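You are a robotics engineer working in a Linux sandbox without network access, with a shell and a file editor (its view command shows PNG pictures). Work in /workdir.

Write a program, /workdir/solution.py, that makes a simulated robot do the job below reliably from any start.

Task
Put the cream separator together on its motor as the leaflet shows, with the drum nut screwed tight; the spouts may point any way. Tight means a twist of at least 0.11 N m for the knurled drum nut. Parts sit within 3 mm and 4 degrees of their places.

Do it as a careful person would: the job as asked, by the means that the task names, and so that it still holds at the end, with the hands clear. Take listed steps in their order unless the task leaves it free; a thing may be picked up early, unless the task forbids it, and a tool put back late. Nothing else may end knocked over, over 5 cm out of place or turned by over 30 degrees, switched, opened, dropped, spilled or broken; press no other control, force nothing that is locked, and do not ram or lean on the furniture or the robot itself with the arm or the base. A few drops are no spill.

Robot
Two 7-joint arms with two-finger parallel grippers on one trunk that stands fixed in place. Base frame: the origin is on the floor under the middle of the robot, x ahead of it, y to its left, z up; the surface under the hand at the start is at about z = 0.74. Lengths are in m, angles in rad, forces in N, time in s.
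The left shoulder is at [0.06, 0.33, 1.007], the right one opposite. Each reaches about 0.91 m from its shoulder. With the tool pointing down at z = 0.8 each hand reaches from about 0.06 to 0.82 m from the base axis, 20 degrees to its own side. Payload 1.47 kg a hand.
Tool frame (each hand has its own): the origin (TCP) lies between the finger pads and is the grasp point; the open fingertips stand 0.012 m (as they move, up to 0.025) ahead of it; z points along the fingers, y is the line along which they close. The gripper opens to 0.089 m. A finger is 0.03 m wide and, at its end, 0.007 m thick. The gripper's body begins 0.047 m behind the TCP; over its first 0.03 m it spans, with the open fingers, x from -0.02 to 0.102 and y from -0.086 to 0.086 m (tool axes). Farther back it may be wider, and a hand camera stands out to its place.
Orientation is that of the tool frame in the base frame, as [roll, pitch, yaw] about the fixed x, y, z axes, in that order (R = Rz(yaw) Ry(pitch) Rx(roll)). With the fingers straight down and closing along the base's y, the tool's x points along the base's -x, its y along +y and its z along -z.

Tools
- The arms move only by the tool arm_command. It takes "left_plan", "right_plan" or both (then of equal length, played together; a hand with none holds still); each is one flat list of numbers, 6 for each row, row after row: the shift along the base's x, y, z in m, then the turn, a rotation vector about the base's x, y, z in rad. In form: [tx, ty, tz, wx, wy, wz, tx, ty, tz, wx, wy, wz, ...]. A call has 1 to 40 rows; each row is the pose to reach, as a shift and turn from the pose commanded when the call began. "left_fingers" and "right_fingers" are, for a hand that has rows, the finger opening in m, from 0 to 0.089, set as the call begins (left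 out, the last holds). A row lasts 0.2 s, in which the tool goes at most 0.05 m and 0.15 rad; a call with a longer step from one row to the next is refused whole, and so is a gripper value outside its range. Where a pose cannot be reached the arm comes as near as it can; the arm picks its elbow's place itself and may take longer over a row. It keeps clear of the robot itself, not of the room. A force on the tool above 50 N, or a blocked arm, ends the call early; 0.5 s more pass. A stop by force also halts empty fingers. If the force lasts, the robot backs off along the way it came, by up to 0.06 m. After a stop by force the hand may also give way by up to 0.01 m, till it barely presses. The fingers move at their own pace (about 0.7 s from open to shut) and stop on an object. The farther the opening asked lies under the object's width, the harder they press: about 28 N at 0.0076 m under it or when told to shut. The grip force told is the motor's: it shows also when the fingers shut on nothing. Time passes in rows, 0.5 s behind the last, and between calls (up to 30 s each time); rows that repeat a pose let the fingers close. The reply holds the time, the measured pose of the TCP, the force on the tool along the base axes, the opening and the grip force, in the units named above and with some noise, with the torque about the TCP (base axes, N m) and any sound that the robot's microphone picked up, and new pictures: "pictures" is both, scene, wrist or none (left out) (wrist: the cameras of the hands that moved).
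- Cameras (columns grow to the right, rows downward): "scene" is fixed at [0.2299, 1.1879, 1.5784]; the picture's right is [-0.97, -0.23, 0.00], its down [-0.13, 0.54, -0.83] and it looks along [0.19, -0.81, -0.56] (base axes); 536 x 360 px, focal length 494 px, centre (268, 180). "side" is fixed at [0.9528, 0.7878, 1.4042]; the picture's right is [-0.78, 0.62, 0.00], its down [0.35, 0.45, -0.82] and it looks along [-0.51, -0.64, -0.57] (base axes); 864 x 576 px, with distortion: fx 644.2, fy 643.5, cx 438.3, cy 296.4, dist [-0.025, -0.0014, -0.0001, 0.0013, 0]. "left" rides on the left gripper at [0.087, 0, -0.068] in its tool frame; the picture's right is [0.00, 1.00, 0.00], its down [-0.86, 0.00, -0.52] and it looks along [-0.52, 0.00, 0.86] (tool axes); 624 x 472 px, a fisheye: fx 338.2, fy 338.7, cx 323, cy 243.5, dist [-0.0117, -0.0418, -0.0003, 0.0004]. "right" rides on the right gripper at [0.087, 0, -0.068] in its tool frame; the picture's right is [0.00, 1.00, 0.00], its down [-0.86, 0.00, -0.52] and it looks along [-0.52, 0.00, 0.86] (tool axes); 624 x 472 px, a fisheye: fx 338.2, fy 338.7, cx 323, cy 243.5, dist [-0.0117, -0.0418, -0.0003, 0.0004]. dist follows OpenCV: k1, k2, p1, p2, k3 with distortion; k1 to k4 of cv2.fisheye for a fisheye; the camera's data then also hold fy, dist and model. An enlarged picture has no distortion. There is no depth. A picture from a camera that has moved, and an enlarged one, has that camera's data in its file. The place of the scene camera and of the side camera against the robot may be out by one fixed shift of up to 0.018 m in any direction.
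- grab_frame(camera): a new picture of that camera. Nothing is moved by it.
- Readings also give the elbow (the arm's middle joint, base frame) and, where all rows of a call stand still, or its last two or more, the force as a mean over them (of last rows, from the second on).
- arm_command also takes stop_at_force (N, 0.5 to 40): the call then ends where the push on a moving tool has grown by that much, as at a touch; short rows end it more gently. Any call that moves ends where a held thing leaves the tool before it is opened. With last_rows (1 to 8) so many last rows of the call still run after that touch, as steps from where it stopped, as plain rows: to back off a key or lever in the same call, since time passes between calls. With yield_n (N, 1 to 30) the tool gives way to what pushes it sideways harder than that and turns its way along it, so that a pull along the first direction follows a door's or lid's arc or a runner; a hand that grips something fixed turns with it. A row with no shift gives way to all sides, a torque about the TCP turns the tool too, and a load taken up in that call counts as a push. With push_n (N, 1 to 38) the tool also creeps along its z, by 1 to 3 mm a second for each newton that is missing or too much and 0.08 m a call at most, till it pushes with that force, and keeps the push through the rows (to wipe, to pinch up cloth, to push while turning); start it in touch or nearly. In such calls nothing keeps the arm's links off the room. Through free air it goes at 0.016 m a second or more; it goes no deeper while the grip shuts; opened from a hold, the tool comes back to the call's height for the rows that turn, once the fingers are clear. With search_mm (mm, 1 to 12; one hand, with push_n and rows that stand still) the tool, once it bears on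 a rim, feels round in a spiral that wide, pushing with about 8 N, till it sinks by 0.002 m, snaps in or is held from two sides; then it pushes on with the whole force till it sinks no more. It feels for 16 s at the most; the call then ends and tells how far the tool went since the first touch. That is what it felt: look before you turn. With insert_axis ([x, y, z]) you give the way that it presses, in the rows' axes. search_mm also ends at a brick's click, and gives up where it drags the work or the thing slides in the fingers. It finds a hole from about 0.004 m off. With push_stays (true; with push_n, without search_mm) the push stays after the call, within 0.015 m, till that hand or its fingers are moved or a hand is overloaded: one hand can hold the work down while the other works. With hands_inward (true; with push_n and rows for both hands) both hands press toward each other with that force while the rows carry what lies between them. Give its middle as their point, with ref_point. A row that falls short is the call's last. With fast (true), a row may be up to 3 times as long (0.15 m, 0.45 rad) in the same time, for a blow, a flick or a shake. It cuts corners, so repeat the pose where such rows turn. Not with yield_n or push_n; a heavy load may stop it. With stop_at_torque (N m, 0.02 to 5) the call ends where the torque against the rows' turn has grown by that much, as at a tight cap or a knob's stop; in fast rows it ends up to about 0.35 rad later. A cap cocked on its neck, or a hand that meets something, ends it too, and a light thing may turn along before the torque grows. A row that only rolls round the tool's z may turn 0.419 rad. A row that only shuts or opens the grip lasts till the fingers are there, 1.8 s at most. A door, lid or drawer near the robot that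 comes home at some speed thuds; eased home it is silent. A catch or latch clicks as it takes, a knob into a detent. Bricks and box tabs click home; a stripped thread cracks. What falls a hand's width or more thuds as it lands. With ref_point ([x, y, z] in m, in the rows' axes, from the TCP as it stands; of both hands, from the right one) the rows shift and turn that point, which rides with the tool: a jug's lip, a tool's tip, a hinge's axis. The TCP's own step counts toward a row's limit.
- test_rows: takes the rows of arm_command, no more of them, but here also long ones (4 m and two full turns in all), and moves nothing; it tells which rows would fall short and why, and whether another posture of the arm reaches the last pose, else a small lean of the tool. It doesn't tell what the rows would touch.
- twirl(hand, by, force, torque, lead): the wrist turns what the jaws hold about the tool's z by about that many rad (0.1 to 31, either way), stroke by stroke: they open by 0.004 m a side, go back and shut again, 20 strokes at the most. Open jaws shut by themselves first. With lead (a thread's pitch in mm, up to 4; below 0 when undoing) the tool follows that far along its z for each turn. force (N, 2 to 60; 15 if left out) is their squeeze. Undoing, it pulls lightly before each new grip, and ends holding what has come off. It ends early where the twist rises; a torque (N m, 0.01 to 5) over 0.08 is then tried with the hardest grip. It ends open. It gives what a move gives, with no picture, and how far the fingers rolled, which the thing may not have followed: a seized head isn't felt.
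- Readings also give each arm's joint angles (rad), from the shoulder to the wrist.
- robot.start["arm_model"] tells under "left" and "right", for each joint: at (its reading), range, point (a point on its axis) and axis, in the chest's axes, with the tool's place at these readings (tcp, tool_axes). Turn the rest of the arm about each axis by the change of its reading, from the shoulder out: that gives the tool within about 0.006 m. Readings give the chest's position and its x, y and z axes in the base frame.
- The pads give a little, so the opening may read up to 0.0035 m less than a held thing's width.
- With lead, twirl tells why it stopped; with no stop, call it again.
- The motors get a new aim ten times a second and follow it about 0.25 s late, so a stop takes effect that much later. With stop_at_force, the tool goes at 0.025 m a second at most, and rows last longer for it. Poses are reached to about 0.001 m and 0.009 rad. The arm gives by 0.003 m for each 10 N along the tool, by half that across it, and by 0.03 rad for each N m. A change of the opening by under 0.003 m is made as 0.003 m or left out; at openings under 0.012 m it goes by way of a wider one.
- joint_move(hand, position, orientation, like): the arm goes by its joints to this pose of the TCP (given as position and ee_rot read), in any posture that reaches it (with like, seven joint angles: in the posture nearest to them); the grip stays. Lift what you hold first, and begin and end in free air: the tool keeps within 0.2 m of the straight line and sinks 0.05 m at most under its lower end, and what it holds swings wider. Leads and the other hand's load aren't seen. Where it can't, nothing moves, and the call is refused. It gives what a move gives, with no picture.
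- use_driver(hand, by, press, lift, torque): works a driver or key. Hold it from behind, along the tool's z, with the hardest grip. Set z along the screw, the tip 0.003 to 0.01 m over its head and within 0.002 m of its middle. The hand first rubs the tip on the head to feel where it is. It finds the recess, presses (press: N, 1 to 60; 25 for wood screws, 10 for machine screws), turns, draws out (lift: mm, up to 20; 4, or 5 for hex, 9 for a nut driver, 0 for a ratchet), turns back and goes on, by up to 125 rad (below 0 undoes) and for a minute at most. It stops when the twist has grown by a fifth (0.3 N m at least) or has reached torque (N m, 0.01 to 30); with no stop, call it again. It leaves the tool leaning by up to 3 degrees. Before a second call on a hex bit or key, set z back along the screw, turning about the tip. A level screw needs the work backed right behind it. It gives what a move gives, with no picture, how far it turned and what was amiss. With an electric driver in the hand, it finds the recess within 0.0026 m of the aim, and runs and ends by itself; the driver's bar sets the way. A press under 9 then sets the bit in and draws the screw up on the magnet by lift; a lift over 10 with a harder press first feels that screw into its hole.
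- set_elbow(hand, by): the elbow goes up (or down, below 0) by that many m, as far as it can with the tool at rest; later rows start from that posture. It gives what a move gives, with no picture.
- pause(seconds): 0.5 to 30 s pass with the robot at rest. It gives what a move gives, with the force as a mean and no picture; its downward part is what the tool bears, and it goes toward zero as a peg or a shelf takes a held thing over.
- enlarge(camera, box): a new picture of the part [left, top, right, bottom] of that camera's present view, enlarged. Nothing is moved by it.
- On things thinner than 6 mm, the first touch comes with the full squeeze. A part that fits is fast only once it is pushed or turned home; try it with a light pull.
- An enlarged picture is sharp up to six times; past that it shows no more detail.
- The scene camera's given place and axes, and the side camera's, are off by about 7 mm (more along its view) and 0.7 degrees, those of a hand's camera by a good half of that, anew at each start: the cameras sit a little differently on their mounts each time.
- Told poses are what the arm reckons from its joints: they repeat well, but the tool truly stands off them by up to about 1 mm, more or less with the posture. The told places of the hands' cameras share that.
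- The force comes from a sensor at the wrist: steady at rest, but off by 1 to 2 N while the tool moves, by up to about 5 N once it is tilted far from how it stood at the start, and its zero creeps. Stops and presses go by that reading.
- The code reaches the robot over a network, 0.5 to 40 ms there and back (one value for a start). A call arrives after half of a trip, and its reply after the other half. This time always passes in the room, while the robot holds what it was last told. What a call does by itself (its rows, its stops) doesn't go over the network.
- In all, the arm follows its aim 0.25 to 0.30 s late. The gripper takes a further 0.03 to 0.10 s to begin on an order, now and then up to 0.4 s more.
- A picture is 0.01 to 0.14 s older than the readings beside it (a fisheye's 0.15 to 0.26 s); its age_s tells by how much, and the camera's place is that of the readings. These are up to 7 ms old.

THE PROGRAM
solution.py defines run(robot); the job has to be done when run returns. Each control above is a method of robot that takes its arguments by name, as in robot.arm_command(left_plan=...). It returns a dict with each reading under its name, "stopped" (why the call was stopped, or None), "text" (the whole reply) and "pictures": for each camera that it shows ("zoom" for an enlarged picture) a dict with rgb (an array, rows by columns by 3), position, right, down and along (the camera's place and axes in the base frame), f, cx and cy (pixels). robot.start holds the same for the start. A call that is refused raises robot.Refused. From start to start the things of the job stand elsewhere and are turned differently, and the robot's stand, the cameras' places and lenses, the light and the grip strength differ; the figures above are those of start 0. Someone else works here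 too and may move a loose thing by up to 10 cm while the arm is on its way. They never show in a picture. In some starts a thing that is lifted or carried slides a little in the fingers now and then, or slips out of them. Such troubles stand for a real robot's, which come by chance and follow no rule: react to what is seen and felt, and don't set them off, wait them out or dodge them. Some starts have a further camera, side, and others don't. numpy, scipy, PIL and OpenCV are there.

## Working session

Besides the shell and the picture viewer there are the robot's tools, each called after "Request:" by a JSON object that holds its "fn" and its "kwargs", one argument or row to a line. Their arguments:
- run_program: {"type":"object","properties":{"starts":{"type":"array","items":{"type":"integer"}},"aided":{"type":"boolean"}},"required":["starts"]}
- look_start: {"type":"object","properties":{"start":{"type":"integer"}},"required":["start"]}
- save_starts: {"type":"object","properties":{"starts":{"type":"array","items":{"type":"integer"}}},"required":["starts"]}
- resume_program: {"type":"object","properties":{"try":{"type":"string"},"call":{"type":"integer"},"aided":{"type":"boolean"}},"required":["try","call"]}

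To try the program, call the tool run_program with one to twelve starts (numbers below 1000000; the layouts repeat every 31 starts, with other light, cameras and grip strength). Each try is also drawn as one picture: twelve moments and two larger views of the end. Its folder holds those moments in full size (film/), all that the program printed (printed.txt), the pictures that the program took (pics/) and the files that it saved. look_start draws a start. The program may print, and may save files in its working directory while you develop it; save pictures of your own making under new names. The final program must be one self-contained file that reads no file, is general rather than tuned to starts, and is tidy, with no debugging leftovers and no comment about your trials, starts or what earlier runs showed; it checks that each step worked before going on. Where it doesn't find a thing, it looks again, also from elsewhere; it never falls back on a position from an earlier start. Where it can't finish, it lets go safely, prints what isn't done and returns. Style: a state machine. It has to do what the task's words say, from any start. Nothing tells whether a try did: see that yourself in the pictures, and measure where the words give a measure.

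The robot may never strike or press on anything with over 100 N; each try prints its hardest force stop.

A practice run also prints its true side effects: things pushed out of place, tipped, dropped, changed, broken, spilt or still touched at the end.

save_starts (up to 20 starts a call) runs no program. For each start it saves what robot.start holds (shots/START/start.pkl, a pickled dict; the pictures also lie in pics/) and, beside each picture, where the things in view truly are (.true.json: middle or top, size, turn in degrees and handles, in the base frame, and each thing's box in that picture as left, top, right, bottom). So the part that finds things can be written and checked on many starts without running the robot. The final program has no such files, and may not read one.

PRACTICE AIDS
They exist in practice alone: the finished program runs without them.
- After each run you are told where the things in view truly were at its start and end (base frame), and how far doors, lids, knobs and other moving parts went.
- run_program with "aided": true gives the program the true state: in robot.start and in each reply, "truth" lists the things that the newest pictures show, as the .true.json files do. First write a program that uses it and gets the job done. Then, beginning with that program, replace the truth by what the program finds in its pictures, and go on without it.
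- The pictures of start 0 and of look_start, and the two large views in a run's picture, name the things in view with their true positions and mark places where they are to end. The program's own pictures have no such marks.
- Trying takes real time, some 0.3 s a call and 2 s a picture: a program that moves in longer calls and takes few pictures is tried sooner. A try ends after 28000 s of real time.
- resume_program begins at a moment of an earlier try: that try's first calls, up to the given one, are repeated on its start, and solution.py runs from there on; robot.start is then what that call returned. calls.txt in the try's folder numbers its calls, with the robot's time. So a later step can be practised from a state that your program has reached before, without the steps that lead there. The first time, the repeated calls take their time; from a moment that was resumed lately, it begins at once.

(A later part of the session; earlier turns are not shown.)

```bash
cd /workdir && cat dev/p1_vision.py
```

```text
"""Puts the cream separator together on its motor, in the order of the leaflet.

Every part is a body of revolution.  The hand cameras find the parts by the
edges of their profiles, and a state machine picks, carries, seats and checks
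them one by one.  Lengths are in metres and angles in radians unless marked.
"""
import itertools
from dataclasses import dataclass

import cv2
import numpy as np
from scipy import ndimage, optimize
from scipy.spatial.transform import Rotation

MM = 0.001
TABLE = 0.74
UP = np.array([0.0, 0.0, 1.0])
CELL, TILE = 2.5 * MM, 24       # the search grid on the table, and the cells to a tile's side
SURE = 0.5                      # share of its edges that a picture shows of a body that is there
PIPE_HEIGHT = 17 * MM           # of a pipe's middle over its spout's foot


def unit(v):
    return v / np.linalg.norm(v, axis=-1, keepdims=True)


def turn(vector):
    return Rotation.from_rotvec(vector).as_matrix()


def heading(angle):
    return np.array([np.cos(angle), np.sin(angle), 0.0])


def apart(a, b):
    """Distance of two points as seen from above."""
    return float(np.hypot(a[0] - b[0], a[1] - b[1]))


def grid(*axes):
    return np.stack(np.meshgrid(*axes, indexing="ij"), -1).reshape(-1, len(axes))


def span(reach, step):
    n = int(np.ceil(reach / step - 1e-9))
    return np.arange(-n, n + 1) * step


# ------------------------------------------------------------------ shapes

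class Shape:
    """A body of revolution.  The profile, as (radius, height) in mm, runs up
    the outside and down the inside; `soft` names its corners that are round,
    and `pipe` is how far a pipe reaches out from its axis."""

    def __init__(self, name, tint, profile, soft=(), pipe=0):
        self.name, self.tint, self.soft, self.pipe = name, tint, soft, pipe * MM
        self.profile = np.array(profile, float) * MM
        self.radius, self.height = self.profile.max(0)
        step = np.diff(self.profile, axis=0)
        self.normals = unit(np.c_[step[:, 1], -step[:, 0]])

    def outline(self, eye, spacing):
        """Points and tangents of the edges seen from `eye`, in its own frame."""
        points, tangents = [], []
        far, toward = np.hypot(eye[0], eye[1]) + 1e-9, np.arctan2(eye[1], eye[0])
        for i, (r, z) in enumerate(self.profile):
            a = np.linspace(0, 2 * np.pi, int(2 * np.pi * r / spacing), endpoint=False) + i
            if i in self.soft:
                before, after = (n[0] * (far * np.cos(a - toward) - r) + n[1] * (eye[2] - z)
                                 for n in (self.normals[i - 1], self.normals[i]))
                a = a[before * after < 0]
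            points.append(np.c_[r * np.cos(a), r * np.sin(a), np.full(len(a), z)])
            tangents.append(np.c_[-np.sin(a), np.cos(a), np.zeros(len(a))])
        for low, high, n in zip(self.profile, self.profile[1:], self.normals):
            count = int(np.linalg.norm(high - low) / spacing)
            if n[0] < 0.1 or count == 0:
                continue
            grazing = (n[0] * low[0] - n[1] * (eye[2] - low[1])) / (n[0] * far)
            if abs(grazing) < 1:
                r, z = (low + np.outer((np.arange(count) + 0.5) / count, high - low)).T
                for a in toward + np.arccos(grazing) * np.array([1, -1]):
                    points.append(np.outer(r, heading(a)) + np.outer(z, UP))
                    along = unit((high - low)[0] * heading(a) + (high - low)[1] * UP)
                    tangents.append(np.tile(along, (count, 1)))
        points, tangents = np.vstack(points), np.vstack(tangents)
        seen = ~self.hides(points, eye)
        return points[seen], tangents[seen]

    def hides(self, points, eye):
        """Which of the points this body hides from `eye`, in its own frame."""
        d = unit(eye - points)
        hidden = np.zeros(len(points), bool)
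        for (r1, z1), (r2, z2) in zip(self.profile, self.profile[1:]):
            if z1 == z2:
                t = (z1 - points[:, 2]) / (d[:, 2] + 1e-12)
                r = np.hypot(*(points[:, :2] + t[:, None] * d[:, :2]).T)
                hidden |= (t > 0.4 * MM) & (r > min(r1, r2)) & (r < max(r1, r2))
                continue
            slope = (r2 - r1) / (z2 - z1)
            r = r1 + slope * (points[:, 2] - z1)
            a = d[:, 0] ** 2 + d[:, 1] ** 2 - (slope * d[:, 2]) ** 2 + 1e-12
            b = (points[:, :2] * d[:, :2]).sum(1) - r * slope * d[:, 2]
            square = b * b - a * ((points[:, :2] ** 2).sum(1) - r * r)
            for sign in (1, -1):
                t = (sign * np.sqrt(np.maximum(square, 0)) - b) / a
                z = points[:, 2] + t * d[:, 2]
                hidden |= (square > 0) & (t > 0.4 * MM) & (z > min(z1, z2)) & (z < max(z1, z2))
        return hidden

    def skin(self, count=16):
        """Points spread over the faces, in its own frame."""
        area = (self.profile[:-1, 0] + self.profile[1:, 0]) \
            * np.linalg.norm(np.diff(self.profile, axis=0), axis=1)
        total = np.r_[0, np.cumsum(area)]
        share = (np.arange(count * count) + 0.5) / count ** 2 * total[-1]
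        r, z = (np.interp(share, total, column) for column in self.profile.T)
        a = np.arange(len(r)) * 2.4
        return np.c_[r * np.cos(a), r * np.sin(a), z]


MOTOR = Shape("motor", "pale", [
    (77, 0), (77, 6), (77.5, 12), (69.2, 48), (67, 55.4), (61, 60), (53, 60.3), (53, 92),
    (48.5, 92), (47, 90.4), (47, 60), (12, 60), (12, 64), (5, 64), (5, 84), (3.2, 88), (0, 88)],
    soft=(1, 2, 3, 4, 5, 14))
BRACKETS = np.array([(86, 28), (104, 9)]) * MM      # reach and height of the motor's feet
BASE = Shape("drum base", "pale", [
    (0, 0), (36, 0), (36, 7.4), (32.2, 8.2), (12.5, 8.6), (12.5, 23.8), (11.7, 24.7), (9, 24.7),
    (9.1, 73.8), (7.5, 75.7), (0, 75.7)], soft=(7,))
CONE = Shape("drum cone", "pale", [
    (12, 15.5), (30.7, 0), (13, 17.4), (13, 23), (12.2, 24.2), (10.6, 24.2), (9.5, 23.2),
    (9.5, 15.2)])
HOOD = Shape("drum hood", "pale", [
    (35.6, 0), (35.6, 29), (15.5, 49.1), (15.5, 56), (14.7, 57.1), (10.6, 57.1), (9.5, 56.1),
    (9.5, 48.3)])
NUT = Shape("drum nut", "yellow", [
    (15.7, 0), (15.7, 12), (15, 13), (10.5, 13), (9.5, 12), (9.5, 1)])
SKIM = Shape("skim milk spout", "blue", [
    (58, 6.5), (58, 32), (56, 32), (55, 30.7), (55, 9), (41.5, 9), (41.3, 19), (39, 18.8),
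    (39, 6)], pipe=125)
CREAM = Shape("cream spout", "yellow", [
    (58, 6.5), (58, 32), (56, 32), (55, 30.7), (55, 9), (31.5, 9), (31.3, 19), (29, 18.8),
    (29, 6)], pipe=107)
CHAMBER = Shape("float chamber", "pale", [
    (58, 6), (58, 10), (36.3, 10), (36.1, 34), (33.8, 34), (33, 32.6), (33, 10), (2.8, 10)])
FLOAT = Shape("float", "red", [(0, 0), (28.3, 0), (28.5, 11.6), (27, 13.1), (0, 13.1)])
HOPPER = Shape("milk hopper", "pale", [
    (41, 7), (75.1, 35.4), (75.1, 58), (73.8, 58), (73.8, 36.6), (40, 9.6), (10.8, 9.6),
    (10.2, 25.6), (7, 25.6), (5.8, 23.7), (5.8, 10)])
PLUG = Shape("hopper plug", "black", [
    (0, 0), (3.2, 0), (4.9, 2.3), (4.9, 14.5), (8, 14.5), (8, 18), (4.4, 18), (4.4, 45.5),
    (9, 45.5), (11, 47.7), (11, 61), (10.3, 62.5), (8.2, 64), (0, 64)],
    soft=(1, 2, 3, 6, 7, 8, 9, 10, 11, 12))
BLOCK = Shape("round block", "wood", [(24, 0), (24, 19), (23.2, 20), (6.7, 20), (5.7, 19), (5.7, 5)])

# Bounds on redness, blueness and brightness, each as a logarithm against the table's.
TINTS = {"pale": ((-0.7, -0.25, -0.7), (0.0, 0.35, 1.5)),
         "yellow": ((-0.5, -1.8, -0.9), (0.25, -0.25, 1.5)),
         "blue": ((-1.3, 0.2, -0.9), (-0.3, 0.9, 1.0)),
         "red": ((0.05, -0.3, -0.2), (1.2, 0.35, 1.5)),
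         "black": ((-0.6, -0.3, -2.0), (0.3, 0.35, -0.25)),
         "wood": ((-0.4, -0.35, -0.2), (-0.05, 0.05, 0.8))}


@dataclass(eq=False)
class Body:
    """A shape somewhere: `foot` is the lower end of its axis."""
    shape: Shape
    foot: np.ndarray
    axis: np.ndarray = None
    score: float = 0.0
    pipe: float = None

    def __post_init__(self):
        self.foot = np.array(self.foot, float)
        self.axis = UP if self.axis is None else unit(np.array(self.axis, float))

    @property
    def frame(self):
        x = unit(np.cross(np.eye(3)[np.argmin(np.abs(self.axis))], self.axis))
        return np.c_[x, np.cross(self.axis, x), self.axis]

    @property
    def tilt(self):
        return float(np.arccos(np.clip(self.axis[2], -1, 1)))

    def at(self, height):
        return self.foot + self.axis * height

    def moved(self, shift, twist=np.zeros(3), pivot=np.zeros(3)):
        rotation = turn(twist)
        return Body(self.shape, pivot + shift + rotation @ (self.foot - pivot),
                    rotation @ self.axis, self.score, self.pipe)

    def outline(self, eye, spacing):
        frame = self.frame
        points, tangents = self.shape.outline((eye - self.foot) @ frame, spacing)
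        return self.foot + points @ frame.T, tangents @ frame.T

    def hides(self, points, eye):
        frame = self.frame
        return self.shape.hides((points - self.foot) @ frame, (eye - self.foot) @ frame)

    def rings(self, count=24):
        a = np.linspace(0, 2 * np.pi, count, endpoint=False)
        own = [np.c_[r * np.cos(a), r * np.sin(a), np.full(count, z)] for r, z in self.shape.profile]
        return self.foot + np.vstack(own) @ self.frame.T


# ------------------------------------------------------------------ pictures

def fingertip(opening):
    """How far the fingertips stand ahead of the TCP."""
    return np.sqrt(0.055 ** 2 - (opening / 2 - 0.0085) ** 2) - 0.0297


def hand_boxes(opening):
    """Corners (low, high) in the tool frame of what a hand's camera sees of the hand."""
    w, tip = opening / 2, fingertip(opening)
    boxes = [((-0.03, -0.055, -0.15), (0.03, 0.055, -0.046))]
    for x, near, far, back, front in ((0.017, -0.001, 0.009, 0.042, -0.001),
                                      (0.011, 0.0, 0.017, 0.042, 0.007),
                                      (0.016, -0.01, 0.045, 0.11, 0.038)):
        boxes.append(((-x, w + near, tip - back), (x, w + far, tip - front)))
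        boxes.append(((-x, -w - far, tip - back), (x, -w - near, tip - front)))
    return np.array(boxes)


class View:
    """A picture from a hand's camera.  `mount` corrects the told place of the
    camera: a shift and a turn in the camera's own axes."""
    BINS = 8

    def __init__(self, picture, tool, opening, mount):
        self.picture, self.tool, self.opening = picture, tool, opening
        self.f, self.fy = picture["f"], picture.get("fy", picture["f"])
        self.middle = np.array([picture["cx"], picture["cy"]])
        self.fisheye = picture["dist"] if picture.get("model") == "fisheye" else None
        self.remount(mount)
        self.rgb = picture["rgb"]
        self.size = np.array(self.rgb.shape[1::-1])
        self.tone = cv2.GaussianBlur(np.sqrt(self.rgb.astype(np.float32) + 4), (0, 0), 0.7)
        self.grain = 0.02 + float(np.median(np.linalg.norm(self.gradient(1), axis=2)))
        self.maps = {}

    def gradient(self, across):
        return cv2.Sobel(self.tone, cv2.CV_32F, across, 1 - across) / 8

    def remount(self, mount):
        axes = np.array([self.picture[k] for k in ("right", "down", "along")], float).T
        self.eye = self.picture["position"] + axes @ mount[:3]
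        self.axes = axes @ turn(mount[3:])

    def project(self, points):
        c = (np.atleast_2d(points) - self.eye) @ self.axes
        if self.fisheye is None:
            scale = 1 / np.maximum(c[:, 2], 1e-3)
        else:
            r = np.hypot(c[:, 0], c[:, 1]) + 1e-9
            t = np.arctan2(r, c[:, 2])
            bent = t * np.polyval([*self.fisheye[::-1], 1], t * t)
            scale = np.where(t < 1.25, bent, 10) / r
        return self.middle + c[:, :2] * scale[:, None] * [self.f, self.fy]

    def pixel(self, point):
        """How much a pixel covers at a point."""
        return np.linalg.norm(point - self.eye) / self.f

    def shows(self, points, pixels):
        """Which points lie in the picture and are not behind the hand."""
        good = ((pixels > 3) & (pixels < self.size - 4)).all(1)
        if self.fisheye is not None:
            good &= np.linalg.norm(pixels - self.middle, axis=1) < 0.92 * self.f
        position, axes = self.tool
        eye = (self.eye - position) @ axes
        rays = (points - position) @ axes - eye + 1e-12
        for box in hand_boxes(self.opening):
            t = (box[:, None] - eye) / rays
            enter, leave = t.min(0).max(1), t.max(0).min(1)
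            good &= ~((enter < leave) & (enter < 1) & (leave > 0))
        return good

    def edges(self, body, spacing, others=()):
        """The body's visible edge points, their pixels and their normals there,
        and what share of its outline they are."""
        points, tangents = body.outline(self.eye, spacing)
        pixels = self.project(points)
        along = unit(self.project(points + 0.1 * MM * tangents) - pixels + 1e-12)
        good = self.shows(points, pixels)
        for other in others:
            good &= ~other.hides(points, self.eye)
        normals = np.c_[-along[:, 1], along[:, 0]]
        return points[good], pixels[good], normals[good], good.sum() / max(len(good), 1)

    def edge_maps(self, slack):
        """For each direction, how much an edge across it lies within `slack` pixels."""
        slack = int(round(slack))
        if 0 not in self.maps:
            dx, dy = self.gradient(1), self.gradient(0)
            slopes = [np.linalg.norm(dx * float(np.cos(a)) + dy * float(np.sin(a)), axis=2)
                      for a in np.arange(self.BINS) * np.pi / self.BINS]
            maps = []
            for k, slope in enumerate(slopes):
                crest = slope - 0.6 * slopes[k - self.BINS // 2] \
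                    - 0.5 * cv2.blur(slope, (9, 9)) - 0.5 * self.grain
                crest = np.maximum(crest, 0)
                maps.append((255 * crest / (crest + 1.5 * self.grain) + 0.5).astype(np.uint8))
            self.maps[0] = np.array(maps)
        if slack not in self.maps:
            disc = cv2.getStructuringElement(cv2.MORPH_ELLIPSE, (2 * slack + 1,) * 2)
            self.maps[slack] = np.array([
                cv2.blur(cv2.dilate(m, disc), (slack | 1,) * 2) for m in self.maps[0]])
        return self.maps[slack]

    def match(self, pixels, normals, slack):
        """Edge strength at pixels (..., n, 2) whose edges have these normals (n, 2)."""
        bins = np.round(np.arctan2(normals[:, 1], normals[:, 0]) / np.pi * self.BINS).astype(int)
        u = np.clip((pixels + 0.5).astype(np.int32), 0, self.size - 1)
        return self.edge_maps(slack)[bins % self.BINS, u[..., 1], u[..., 0]] / np.float32(255)

    def nearest_edges(self, pixels, normals, width):
        """How far along each normal the likeliest edge lies, and how sure that is."""
        s = span(2 * width + 1.5, 0.5)
        along = np.c_[normals[:, 1], -normals[:, 0]]
        line = 0
        for k in (-1.5, 0, 1.5):
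            q = ((pixels + k * along)[:, None] + s[:, None] * normals[:, None]).astype(np.float32)
            line = line + cv2.remap(self.tone, q[..., 0], q[..., 1], cv2.INTER_LINEAR,
                                    borderMode=cv2.BORDER_REPLICATE) / 3
        slope = np.linalg.norm(line[:, 4:] - line[:, :-4], axis=2) / 2
        before, here, after, s = slope[:, :-2], slope[:, 1:-1], slope[:, 2:], s[3:-3]
        peak = np.maximum(here - self.grain, 0) * ((here > before) & (here >= after))
        sure = peak / (peak + 3 * self.grain) * np.exp(-0.5 * (s / width) ** 2)
        best = (np.arange(len(pixels)), sure.argmax(1))
        bend = np.maximum(2 * here[best] - before[best] - after[best], 1e-6)
        return s[best[1]] + np.clip(0.25 * (after[best] - before[best]) / bend, -0.25, 0.25), sure[best]

    def sample(self, image, points):
        u = np.clip((self.project(points) + 0.5).astype(int), 0, self.size - 1)
        return image[u[:, 1], u[:, 0]]

    def tints(self, points):
        """Redness, blueness and brightness at the points, as logarithms."""
        r, g, b = 2 * np.log(self.sample(self.tone, points)).T
        return np.c_[r - g, b - g, np.maximum(np.maximum(r, g), b)]

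    def sees(self, points, others=()):
        good = self.shows(points, self.project(points))
        for other in others:
            good &= ~other.hides(points, self.eye)
        return good

    def cover(self, bodies):
        """The pixels that the bodies take up."""
        mask = np.zeros(self.rgb.shape[:2], np.uint8)
        for body in bodies:
            pixels = np.clip(self.project(body.rings()), -4000, 4000)
            cv2.fillConvexPoly(mask, cv2.convexHull(pixels.astype(np.int32)), 1)
        return mask


# ------------------------------------------------------------------ finding and fitting

def flow(view, points, moves, pivot):
    """Pixel motion (n, 2, k) of the points for each of the moves (k, 6)."""
    here, tiny = view.project(points), 1e-3
    return np.stack([(view.project(points + tiny * (m[:3] + np.cross(m[3:], points - pivot))) - here)
                     / tiny for m in moves], -1)


def rate(view, body, others=()):
    """How well the picture bears out the body (0 to 1), and how much of it is in view."""
    pixel = view.pixel(body.foot)
    _, pixels, normals, share = view.edges(body, max(3 * pixel, 1 * MM), others)
    if len(pixels) < 8:
        return 0.0, 0.0
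    return float(view.match(pixels, normals, 1).mean()), share


def scan(view, body, moves, pivot, others=()):
    """Tries poses on ever finer grids.  Each of the moves (k, 6), a shift and a
    turn about the pivot, is as large as the pose may be off in that way."""
    spacing = max(body.shape.radius / 14, 2 * view.pixel(body.foot))
    for _ in range(6):
        points, pixels, normals, _ = view.edges(body, spacing, others)
        if len(points) < 8:
            break
        motion = flow(view, points, moves, pivot)
        slopes = np.einsum("nik,ni->nk", motion, normals)
        squares, mix = np.linalg.eigh(slopes.T @ slopes / len(slopes))
        moves, motion, reach = mix.T @ moves, motion @ mix, np.sqrt(2 * np.abs(squares)) + 1e-6
        step = 1.0
        while np.prod(2 * np.round(reach / step) + 1) > 5000:
            step *= 1.2
        amounts = grid(*[span(step * np.round(r / step), step) / r for r in reach])
        spots = pixels + (amounts @ motion.reshape(-1, len(moves)).T).reshape(len(amounts), -1, 2)
        scores = view.match(spots, normals, max(0.6 * step, 1)).mean(1) - 0.005 * (amounts ** 2).sum(1)
        body = body.moved(*np.split(amounts[scores.argmax()] @ moves, 2), pivot)
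        if step == 1:
            break
        moves = moves * np.minimum(1, 2 * step / reach)[:, None]
    return body


def refine(view, body, moves, pivot, others=(), widths=(3, 2, 1.5, 1.2, 1)):
    """Pulls the body's edges onto those of the picture.  Each of the moves (k, 6)
    is as large as the pose may be expected to be off in that way."""
    total = np.zeros(len(moves))
    for width in widths:
        spacing = max(3 * view.pixel(body.foot), 0.7 * MM)
        points, pixels, normals, _ = view.edges(body, spacing, others)
        if len(points) < 8:
            break
        gaps, sure = view.nearest_edges(pixels, normals, width)
        slopes = np.einsum("nik,ni->nk", flow(view, points, moves, pivot), normals)
        step = np.zeros(len(moves))
        for _ in range(3):
            weight = 0.1 * sure / (1 + ((gaps - slopes @ step) / (0.6 * width)) ** 2)
            step = np.linalg.solve(slopes.T @ (slopes * weight[:, None]) + np.eye(len(moves)),
                                   slopes.T @ (gaps * weight) - total)
        total += step
        body = body.moved(*np.split(step @ moves, 2), pivot)
    body = body.moved(np.zeros(3))
    body.score = rate(view, body, others)[0]
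    return body


def likelier(near, far):
    """Of two fits, the one near what was expected, unless the other is clearly better."""
    return far if far.score > near.score + 0.04 else near


def fit(view, body, moves, pivot, others=()):
    return refine(view, scan(view, body, moves, pivot, others), moves, pivot, others)


def locate(view, body, reach, others=(), rise=0.7 * MM, lean=0.0):
    """The body near where it is expected: within `reach` sideways, `rise` up or
    down, and `lean` of its bearing."""
    doubt = np.array([reach, reach, rise, lean, lean, 0])
    return fit(view, body, np.diag(doubt)[doubt > 0], body.at(body.shape.height / 2), others)


def sweep(views, body, corner, where, known):
    """Scores of the body when set down at the marked points of a grid on the table."""
    offsets = (grid(np.arange(TILE), np.arange(TILE)) - (TILE - 1) / 2) * CELL
    sums, weights = np.zeros((2,) + where.shape)
    tiles = np.argwhere(where.reshape(len(where) // TILE, TILE, -1, TILE).any((1, 3)))
    for view in views:
        free = (1 - view.cover(known)) * open_pixels(view)
        score, weight = np.zeros((2,) + sums.shape)
        for i, j in tiles:
            middle = corner + (np.array([i, j]) * TILE + (TILE - 1) / 2) * CELL
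            there = body.moved(np.r_[middle - body.foot[:2], 0])
            pixel = view.pixel(there.foot)
            around = view.project(there.foot)[0]
            if pixel > 2 * MM or (around < -40).any() or (around > view.size + 40).any():
                continue
            points, tangents = there.outline(view.eye, max(body.shape.radius / 5, 3 * MM))
            pixels = view.project(points)
            along = unit(view.project(points + 0.1 * MM * tangents) - pixels + 1e-12)
            motion = flow(view, points, np.eye(6)[:2], there.foot)
            spots = pixels + (offsets @ motion.reshape(-1, 2).T).reshape(len(offsets), -1, 2)
            u = np.clip((spots + 0.5).astype(np.int32), 0, view.size - 1)
            good = free[u[..., 1], u[..., 0]]
            strength = view.match(spots, np.c_[-along[:, 1], along[:, 0]], max(1.3 * MM / pixel, 1))
            cell = np.s_[i * TILE:(i + 1) * TILE, j * TILE:(j + 1) * TILE]
            share = good.mean(1)
            score[cell] = ((strength * good).mean(1) / np.maximum(share, 0.7)).reshape(TILE, TILE)
            weight[cell] = (share ** 3 * (MM / pixel) ** 3).reshape(TILE, TILE)
        sums += ndimage.maximum_filter(score, 3) * weight
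        weights += weight
    return where * sums / np.maximum(weights, 0.1)


def table_tint(view, around, radii):
    points = np.array([[*around[:2], TABLE]]) + np.vstack(
        [r * heading(a) for r in radii for a in np.arange(40) * np.pi / 20])
    good = view.sees(points)
    return np.median(view.tints(points[good] if good.any() else points), 0)


def own_tint(view, body, others=()):
    points = body.foot + body.shape.skin() @ body.frame.T
    good = view.sees(points, [body, *others])
    return np.median(view.tints(points[good] if good.any() else points), 0)


def has_tint(view, body, others=()):
    """Whether a whole picture shows the body's colour there."""
    table = table_tint(view, body.foot, body.shape.radius + np.array([0.015, 0.03, 0.045]))
    low, high = TINTS[body.shape.tint]
    tint = own_tint(view, body, others) - table
    return bool(((tint > low) & (tint < high)).all())


def pipe_bearing(view, body, others=()):
    """Which way a spout's pipe points, from where its colour goes on outside the ring."""
    own = own_tint(view, body, others)[:2]
    angles, radii = np.arange(120) * np.pi / 60, np.linspace(0.075, body.shape.pipe - 0.005, 8)
    points = body.at(PIPE_HEIGHT) + np.vstack([np.outer(radii, heading(a)) for a in angles])
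    alike = np.exp(-((view.tints(points)[:, :2] - own) ** 2).sum(1) / 0.35 ** 2)
    alike = (alike * view.sees(points, [body, *others])).reshape(len(angles), -1).mean(1)
    alike = ndimage.gaussian_filter1d(alike, 1.5, mode="wrap")
    return float(angles[alike.argmax()]), float(alike.max())


def calibrate(views, motor):
    """The camera's mount, and the motor's place as this arm reckons it, from
    enlarged pictures of the motor taken from several sides and heights."""
    seen = [locate(view, motor, 16 * MM, rise=7 * MM, lean=0.01) for view in views]
    good = [(view, body) for view, body in zip(views, seen) if body.score > SURE]
    if len(good) < 4:
        return None
    views, seen = zip(*good)
    doubt = np.array([4, 4, 4, 7, 7, 7, 15, 15]) * MM
    guess = np.zeros(8)
    for width in (2, 2, 1.5):
        marks = []
        for view, body in zip(views, seen):
            points, pixels, normals, _ = view.edges(body, 5 * view.pixel(body.foot))
            gaps, sure = view.nearest_edges(pixels, normals, width)
            marks.append((points - body.foot, pixels + gaps[:, None] * normals, normals * sure[:, None]))

        def misses(guess):
            out = [3 * guess / doubt]
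            for view, (points, pixels, normals) in zip(views, marks):
                view.remount(guess[:6])
                there = view.project(motor.foot + [*guess[6:], 0] + points)
                out.append(((there - pixels) * normals).sum(1))
            return np.concatenate(out)

        guess = optimize.least_squares(misses, guess, x_scale=doubt, loss="soft_l1", f_scale=2).x
        misses(guess)
        found = motor.moved(np.r_[guess[6:], 0])
        seen = [refine(view, found, np.eye(6)[:3] * MM, found.foot, widths=(5, 3, 2)) for view in views]
    return guess[:6], found.foot


def open_pixels(view):
    """The pixels that look past the hand."""
    if "open" not in view.maps:
        mask = np.zeros(view.rgb.shape[:2], np.uint8)
        mask[3:-3, 3:-3] = 1
        if view.fisheye is not None:
            rows, columns = np.indices(mask.shape)
            mask[np.hypot(columns - view.middle[0], rows - view.middle[1]) > 0.92 * view.f] = 0
        position, axes = view.tool
        for box in hand_boxes(view.opening):
            points = grid(*np.linspace(*box, 6).T) @ axes.T + position
            points = points[unit(points - view.eye) @ view.axes[:, 2] > 0.35]
            if len(points) > 2:
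                cv2.fillConvexPoly(mask, cv2.convexHull(view.project(points).astype(np.int32)), 0)
        view.maps["open"] = mask
    return view.maps["open"]
```

```bash
cd /workdir && cat dev/p2_arm.py && cat dev/dbg.py && cat dev/brief.sh dev/lg.py dev/t_plan.py
```

```text
# ------------------------------------------------------------------ arms

PADS = 14


class Trouble(Exception):
    """A step did not go as it should."""


def attitude(phi, lean=0.0):
    """Tool axes with the camera on the side `phi` and the fingers leaning that way."""
    c, s = np.cos(lean), np.sin(lean)
    out = heading(phi)
    return np.c_[c * out + s * UP, -heading(phi + np.pi / 2), s * out - c * UP]


def camera_side(axes):
    return np.arctan2(axes[0, 1], -axes[1, 1])


def wrapped(angle):
    return (angle + np.pi) % (2 * np.pi) - np.pi


def righting(axis, onto=UP):
    """The least turn that takes `axis` onto another direction."""
    cross = np.cross(axis, onto)
    size = np.linalg.norm(cross) + 1e-12
    return turn(cross / size * np.arctan2(size, axis @ onto))


def hand_balls(opening):
    """The hand as balls in the tool frame; the first PADS of them are the pads."""
    w, tip = opening / 2, fingertip(opening)
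    finger = [(x, w + 0.0035, tip - 0.005, 0.006) for x in (-0.011, 0, 0.011)] \
        + [(x, w + 0.006, tip - back, 0.010) for x in (-0.007, 0.007) for back in (0.018, 0.033)] \
        + [(0, w + 0.012, tip - 0.05, 0.017), (0, w + 0.024, -0.055, 0.018), (0, 0.04, -0.078, 0.022)]
    balls = [(x, side * y, z, r) for x, y, z, r in finger for side in (1, -1)]
    balls += [(0, y, -0.075, 0.032) for y in (-0.022, 0.022)]
    balls += [(0, y, z, 0.044) for y in (-0.01, 0.01) for z in (-0.11, -0.145)]
    balls += [(0, 0, z, 0.048) for z in (-0.185, -0.225, -0.26)]
    balls += [(-0.042, 0, -0.102, 0.024), (0.056, 0, -0.105, 0.018), (0.093, 0, -0.085, 0.025)]
    return np.c_[balls, np.zeros(len(balls))]


def gap_between(balls, others):
    gaps = np.linalg.norm(balls[:, None, :3] - others[:, :3], axis=2) - others[:, 3]
    return (gaps.min(1) - balls[:, 3:].sum(1)).min()


class Chain:
    """The kinematics of an arm, kept in the posture with the elbow over the
    line from the shoulder to the wrist."""
    FREE = [0, 1, 3, 4, 5, 6]

    def __init__(self, model, chest):
        self.zero, self.points = np.array(model["at"]), np.array(model["point"])
        self.lines, self.limits = unit(np.array(model["axis"])), np.array(model["range"])
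        self.tcp, self.tool = np.array(model["tcp"]), np.array(model["tool_axes"]).T
        self.chest = np.array(chest)
        self.shoulder = self.chest + self.points[0]
        self.cross = np.array([np.cross(np.eye(3), line) for line in self.lines])

    def forward(self, joints):
        """The tool's place and axes, and a point and the direction of each joint's axis."""
        by = (joints - self.zero)[:, None, None]
        turns = np.eye(3) + np.sin(by) * self.cross + (1 - np.cos(by)) * self.cross @ self.cross
        axes, origin, points, lines = np.eye(3), self.chest, [], []
        for rotation, point, line in zip(turns, self.points, self.lines):
            points.append(axes @ point + origin)
            lines.append(axes @ line)
            origin, axes = origin + axes @ (point - rotation @ point), axes @ rotation
        return axes @ self.tcp + origin, axes @ self.tool, np.array(points), np.array(lines)

    def bearing(self, point):
        return np.arctan2(point[1] - self.shoulder[1], point[0] - self.shoulder[0])

    def solve(self, position, axes):
        """Joint angles for a pose, or None."""
        bearing, sense = self.bearing(position), self.lines[0, 2]
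        roll = wrapped(bearing - camera_side(axes))
        seeds = [(0.3, 1.7, 0, 1.0, sense * roll)]
        if axes[2, 2] > -0.6:
            seeds = [(0.3, 2.3, forearm, wrist, roll) for forearm, wrist in
                     ((0, -0.8), (1.3, 1.0), (-1.3, 1.0)) for roll in (0, 1.6, -1.6)]
        for shoulder, *rest in seeds:
            joints = self.descend(np.array([sense * bearing, shoulder, 0, *rest]), position, axes)
            if joints is not None and 0.8 < joints[3] < 2.8 \
                    and ((joints > self.limits[:, 0] + 0.15) & (joints < self.limits[:, 1] - 0.15)).all():
                return joints
        return None

    def descend(self, joints, position, axes):
        for _ in range(14):
            place, tool, points, lines = self.forward(joints)
            error = np.r_[position - place, 0.3 * Rotation.from_matrix(axes @ tool.T).as_rotvec()]
            if np.abs(error).max() < 0.3 * MM:
                return joints
            slopes = np.c_[np.cross(lines, place - points), 0.3 * lines][self.FREE]
            step = np.linalg.solve(slopes @ slopes.T + 1e-4 * np.eye(6), slopes @ error)
            joints[self.FREE] += step * min(1, 0.5 / np.abs(step).max())
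        return None

    def balls(self, joints, opening, load=None):
        """Hand and arm as rows of x, y, z, radius and the radius of a flat disc
        about that ball.  `load` holds more such rows, in the tool frame."""
        position, axes, points, lines = self.forward(joints)
        balls = hand_balls(opening) if load is None else np.vstack([hand_balls(opening), load])
        balls[:, :3] = position + balls[:, :3] @ axes.T
        elbow, wrist = points[3], points[4]
        back = lines[4] * np.sign(lines[4] @ (elbow - wrist))
        return np.vstack([balls, [*elbow, 0.07, 0], [*(elbow + self.shoulder) / 2, 0.07, 0],
                          *([*wrist + t * back, 0.055, 0] for t in np.arange(6) * 0.065)])


class Link:
    """The robot and its latest readings."""

    def __init__(self, robot):
        self.robot, self.readings = robot, robot.start

    def call(self, control, **arguments):
        try:
            reply = getattr(self.robot, control)(**arguments)
        except self.robot.Refused as refusal:
            raise Trouble(f"{control} was refused: {refusal}") from None
        self.readings = {**self.readings, **reply}
        return reply


class Arm:
    """One arm with its fingers and its camera.  The two arms reckon places a
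    little differently, so each keeps its own place of the motor."""

    def __init__(self, link, side):
        self.link, self.side = link, side
        start = link.readings
        self.chain = Chain(start["arm_model"][side], start["chest position"])
        self.mount = np.zeros(6)
        self.lens = start["pictures"][side]
        self.lens_pose = self.position, self.axes
        self.parking = self.chain.shoulder + [0.3, 0, 0.05], attitude(0)
        self.motor = None
        self.settled = True

    def reading(self, name):
        return np.array(self.link.readings[f"{self.side}_{name}"], float)

    @property
    def position(self):
        return self.reading("position")

    @property
    def axes(self):
        return Rotation.from_euler("xyz", self.reading("ee_rot")).as_matrix()

    @property
    def opening(self):
        return float(self.reading("opening"))

    @property
    def joints(self):
        return self.reading("joint angles")

    def jump(self, position, axes, joints):
        """Goes through free air by the joints.  Returns why it stopped, or None."""
        self.settled = False
        angles = Rotation.from_matrix(axes).as_euler("xyz")
        return self.link.call("joint_move", hand=self.side, position=position.tolist(),
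                              orientation=angles.tolist(), like=joints.tolist())["stopped"]

    def rows(self, rows, **options):
        self.settled = False
        options[f"{self.side}_plan"] = np.ravel(rows).astype(float).tolist()
        return self.link.call("arm_command", **options)["stopped"]

    def slide(self, position, axes=None, step=0.03, **options):
        """Goes in a straight line.  Returns why it stopped, or None."""
        twist = np.zeros(3) if axes is None else Rotation.from_matrix(axes @ self.axes.T).as_rotvec()
        shift = position - self.position
        count = int(np.ceil(max(np.linalg.norm(shift) / step, np.linalg.norm(twist) / 0.12, 1)))
        count = min(count, 40)
        return self.rows(np.outer(np.arange(1, count + 1) / count, np.r_[shift, twist]), **options)

    def fingers(self, opening):
        self.rows(np.zeros(6), **{f"{self.side}_fingers": float(np.clip(opening, 0, 0.089))})

    def twirl(self, by, torque, lead):
        """Turns what the jaws hold, stroke by stroke.  Returns why it stopped, or None."""
        self.settled = False
        return self.link.call("twirl", hand=self.side, by=by, force=15, torque=torque, lead=lead)["stopped"]

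    def force(self):
        self.settle()
        return self.reading("force")

    def settle(self):
        if not self.settled:
            self.link.call("pause", seconds=0.5)
            self.settled = True

    def told_lens(self, position, axes):
        """The camera's data for a pose of the tool."""
        rotation = axes @ self.lens_pose[1].T
        lens = {**self.lens, **{k: rotation @ self.lens[k] for k in ("right", "down", "along")}}
        lens["position"] = position + rotation @ (self.lens["position"] - self.lens_pose[0])
        return lens

    def view(self, picture):
        return View(picture, (self.position, self.axes), self.opening, self.mount)

    def look(self):
        """The whole picture of the hand's camera."""
        self.settle()
        return self.view(self.link.call("grab_frame", camera=self.side)["pictures"][self.side])

    def zoom(self, points, margin):
        """An enlarged picture that shows these points and a margin round them."""
        self.settle()
        whole = self.view(self.told_lens(self.position, self.axes))
        pixels = np.clip(whole.project(points), 0, whole.size)
        middle = (pixels.min(0) + pixels.max(0)) / 2
        half = np.ptp(pixels, axis=0).max() / 2 + margin / whole.pixel(points.mean(0))
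        half = np.clip(half, 55, whole.size.min() / 2)
        middle = np.clip(middle, half, whole.size - half)
        box = np.r_[middle - half, middle + half].astype(int).tolist()
        return self.view(self.link.call("enlarge", camera=self.side, box=box)["pictures"]["zoom"])


# ---- development only
import pickle, time as _time
np.set_printoptions(precision=2, suppress=True, linewidth=200)
_NAMES={'drum base':BASE,'drum cone':CONE,'drum hood':HOOD,'skim milk spout':SKIM,'cream spout':CREAM,'float chamber':CHAMBER,'float':FLOAT,'milk hopper':HOPPER,'hopper plug':PLUG,'knurled drum nut':NUT,'round block':BLOCK}
_G={'log':[],'n':0}
def _truth(job,shape,near):
    o=[]
    for t in job.link.readings.get('truth',[]):
        if _NAMES.get(t['name']) is shape:
            c=np.array(t['centre'])
            if shape.pipe and t['tilt']<10: c=c-heading(np.radians(t['yaw']))*(shape.pipe-0.058)/2
            o.append((np.linalg.norm(c-near),'true %s foot %.0f tilt %s yaw %s'%((c[:2]*1e3).round(1),t['foot_top_z'][0]*1e3,t['tilt'],t['yaw'])))
    return min(o)[1] if o else ''
def _b(b): return '%s %s tilt %.1f sc %.2f%s'%(b.shape.name,(b.foot*1e3).round(1),np.degrees(b.tilt),b.score,'' if b.pipe is None else ' pipe %.0f'%np.degrees(wrapped(b.pipe)))
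def _wrap(cls,name,after):
    f=getattr(cls,name)
    def g(self,*a,**k):
        r=f(self,*a,**k); after(self,r,*a,**k); return r
    g.__name__=name; setattr(cls,name,g)
def _call(self,r,control,**k):
    _G['n']+=1
    s=r['stopped']
    if s and 'as much as was asked' not in s: print('   [%d %s stopped: %s]'%(_G['n'],control,s[:150]))
    extra=[l for l in r['text'].split('\n') if not l.startswith(('left','right','chest','time','stopped','stops so far'))] if control in('arm_command','joint_move','twirl','pause') else []
    if extra: print('   [%d %s %s]'%(_G['n'],control,extra))
    if _G.get('state',[''])[0] in('press','nudge') and control=='arm_command':
        h='left' if 'left_plan' in k else 'right'; print('     %d'%_G['n'],np.array(r[h+'_position'])*1e3,r[h+'_force'],r[h+'_moment'])
_wrap(Link,'call',_call)
def _view(self,r,pic):
    if 'along' in pic and pic['rgb'] is not self.lens['rgb']:
        _G['log'].append(dict(n=_G['n'],hand=self.side,pic={k:(v if k!='rgb' else cv2.imencode('.png',v)[1]) for k,v in pic.items()},p=self.position,R=self.axes,opening=self.opening,mount=self.mount,truth=self.link.readings.get('truth'),state=_G.get('state')))
_wrap(Arm,'view',_view)
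def _state(name):
    f=getattr(Job,name)
    def g(self):
        _G['state']=(name,self.step.shape.name if self.steps else '')
        if name not in('grip','carry','check'): print('== %s %s call %d t %.0f cpu %.0f'%(*_G['state'],_G['n'],self.link.readings['time'],_time.process_time()))
        return f(self)
    g.__name__=name; setattr(Job,name,g)
for _n in ('find_motor','calibrate','survey','approach','grip','carry','seat','tighten','press','check','recover','finish','regrip','centre','nudge'): _state(_n)
_wrap(Job,'calibrate',lambda s,r:[print('  ',a.side,a.mount*1e3,a.motor*1e3) for a in s.arms])
_wrap(Job,'survey',lambda s,r:([print('  ',_b(b),_truth(s,b.shape,b.foot)) for b in s.bench.loose],print('   sides',np.array(s.bench.sides)-s.bench.motor.foot[1],'back',(s.bench.back-s.bench.motor.foot[0])[::40])))
_wrap(Planner,'plan',lambda s,p,*a:p and print('   plan',p.arm.side,'lean',p.lean,'side',p.side,'phi %.1f %.1f'%(p.pick,p.place)))
_wrap(Job,'approach',lambda s,r:print('   found',_b(s.part),_truth(s,s.part.shape,s.part.foot)))
_wrap(Job,'hold',lambda s,r,b:_G.update(sc=b.score))
_loc0=locate
def locate(view,body,reach,*a,**k):
    r=_loc0(view,body,reach,*a,**k)
    if _G.get('state',[''])[0] in('grip','regrip','centre') or reach==9*MM: print('     locate sc %.2f'%r.score,(r.foot-body.foot)*1e3,'tilt %.1f'%np.degrees(r.tilt))
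    return r
def _mh(self):
    b=self.held_body(); _mh0(self); c=self.held_body(); c.score=_G['sc']; print('   held',_b(c),'slid(tool)',(c.foot-b.foot)@self.arm.axes*1e3,'open %.1f'%(self.arm.opening*1e3),_truth(self,c.shape,c.foot))
_mh0=Job.measure_held; Job.measure_held=_mh
def _lg(self,lift): print('   let go at',_b(self.held_body()),'seat %.0f'%((TABLE+self.step.seat)*1e3)); _lg0(self,lift)
_lg0=Job.let_go; Job.let_go=_lg
_wrap(Job,'inspect',lambda s,b,arm,h:print('   seen',_b(b),'err',(b.foot-arm.motor-h*UP)*1e3,_truth(s,b.shape,b.foot)))
def run(robot):
    job=Job(robot)
    try: job.run()
    finally:
        import resource; print('END t %.0f cpu %.0f mem %.0f'%(job.link.readings['time'],_time.process_time(),resource.getrusage(0).ru_maxrss/1e3)); pickle.dump(_G['log'],open('log.pkl','wb'))
#!/bin/sh
# prints the notable lines of a try
grep -v "stops so far\|^     [0-9]\|^   held\|^   let go\|^   seen\|^   found\|^   plan\|^== seat\|^== approach\|locate sc\|tilt 0.0 sc\|fingers rolled\|sides" "$@"
"""helpers to read the picture logs of dev tries"""
import sys,pickle,glob; sys.path.insert(0,'/workdir')
from sol import *
from mont import mont
np.set_printoptions(precision=2,suppress=True,linewidth=190)
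def log(run): return pickle.load(open(glob.glob(f'runs/{run}/log.pkl')[0],'rb'))
def view(l,mount=None):
    p=dict(l['pic']); p['rgb']=cv2.imdecode(p['rgb'],1); return View(p,(l['p'],l['R']),l['opening'],l['mount'] if mount is None else mount)
def draw(v,*bodies,others=()):
    im=v.rgb.copy()
    for b in bodies:
        for u in v.edges(b,max(3*v.pixel(b.foot),MM),others)[1]: cv2.circle(im,tuple(np.round(u).astype(int).tolist()),1,(0,255,0),-1)
    return im
import sys,time; sys.path.insert(0,'/workdir')
from sol import *; from tl import *
NAMES={'drum base':BASE,'drum cone':CONE,'drum hood':HOOD,'skim milk spout':SKIM,'cream spout':CREAM,'float chamber':CHAMBER,'float':FLOAT,'milk hopper':HOPPER,'hopper plug':PLUG,'knurled drum nut':NUT,'round block':BLOCK}
def tbodies(T):
    o=[]
    for t in T:
        if t['name'] not in NAMES: continue
        c=np.array(t['centre'][:2]); b=Body(NAMES[t['name']],[0,0,t['foot_top_z'][0]])
        if 'spout' in t['name']:
            a=np.radians(t['yaw']); c=c-np.array([np.cos(a),np.sin(a)])*(t['size'][0]-0.117)/2; b.pipe=a
        b.foot[:2]=c; o.append(b)
    return o
class R:
    def __init__(s,n): s.start=start(n)
def setq(arm,q):
    p,A,_,_=arm.chain.forward(q); r=arm.link.readings; r[arm.side+'_position']=p; r[arm.side+'_ee_rot']=Rotation.from_matrix(A).as_euler('xyz'); r[arm.side+'_joint angles']=q
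LEGS=[0]
def jump(s,p,A,q): LEGS[0]+=1; setq(s,q)
Arm.jump=jump
def setup(n):
    j=Job(R(n)); m=find([a.view(a.lens) for a in j.arms],MOTOR); f=np.r_[np.round((m.foot[:2]-[0.035,0.025])/0.05)*0.05+[0.035,0.025],TABLE]
    j.bench=B=Bench(Body(MOTOR,f)); j.planner=Planner(j.arms,B); B.loose=tbodies(truth(n)); B.sides=(f[1]-0.61,f[1]+0.63); B.back[:]=f[0]+0.42; B.back[np.abs(B.ys-f[1])<0.33]=f[0]+0.245
    for a in j.arms: a.motor=f
    return j
if __name__=='__main__':
  for n in map(int,sys.argv[1:]):
    j=setup(n); B=j.bench; f=B.motor.foot; t0=time.time(); o=[]
    for a in j.arms: j.park(a)
    for st in STEPS:
      try:
        j.steps=[st]; b=min([x for x in B.loose if x.shape is st.shape],key=lambda x:apart(x.foot,f)); p=j.plan=j.planner.plan(st,b,[]); LEGS[0]=0
        if p is None: raise Trouble('no plan')
        a=p.arm; j.park(j.planner.other(a)); pos,ax=st.grip(b,p.pick,p.lean,p.side); a.link.readings[a.side+'_opening']=st.gap; LEGS[0]=0
        j.travel(a,pos+st.hover(b)*UP,ax); room=B.clearance(a.chain.balls(a.chain.solve(pos,ax),st.gap),[b]); B.loose.remove(b); j.hold(b.moved(st.hover(b)*UP)); j.carry(); hb=j.held_body(); j.held=None
        o.append('%s:%s%g/%d%s'%(st.shape.name.split()[-1][:4],a.side[0],p.lean,LEGS[0],'(%.0f)'%(room*1e3) if room<0.02 else ''))
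        if st.shape in (NUT,PLUG):
            a,phi=j.planner.upright(st,Body(st.shape,f+st.guided*UP)); o.append('U'+a.side[0])
            if st.shape is NUT:
                j.park(a); br=j.planner.other(a); bs=j.planner.brakes(br); br.link.readings[br.side+'_opening']=0; t,ax,out=bs[0]; j.travel(br,t+0.06*out,ax); setq(br,br.chain.solve(t,ax))
                pos,ax=st.grip(Body(NUT,f+st.seat*UP),phi,0); j.travel(a,pos+0.05*UP,ax); o.append('B%d %s'%(len(bs),br.joints[3:6].round(1))); setq(br,br.chain.solve(t+0.06*out,br.axes))
        B.stack.append(Body(st.shape,f+(NUT_HOME if st.shape is NUT else st.seat)*UP,pipe=hb.pipe))
      except (Trouble,IndexError) as e:
        o.append('**%s %r**'%(st.shape.name,e)); j.held=None
        if b in B.loose: B.loose.remove(b)
    print(n,f[:2].round(3),' '.join(o),'%.0fs'%(time.time()-t0),flush=True)
```

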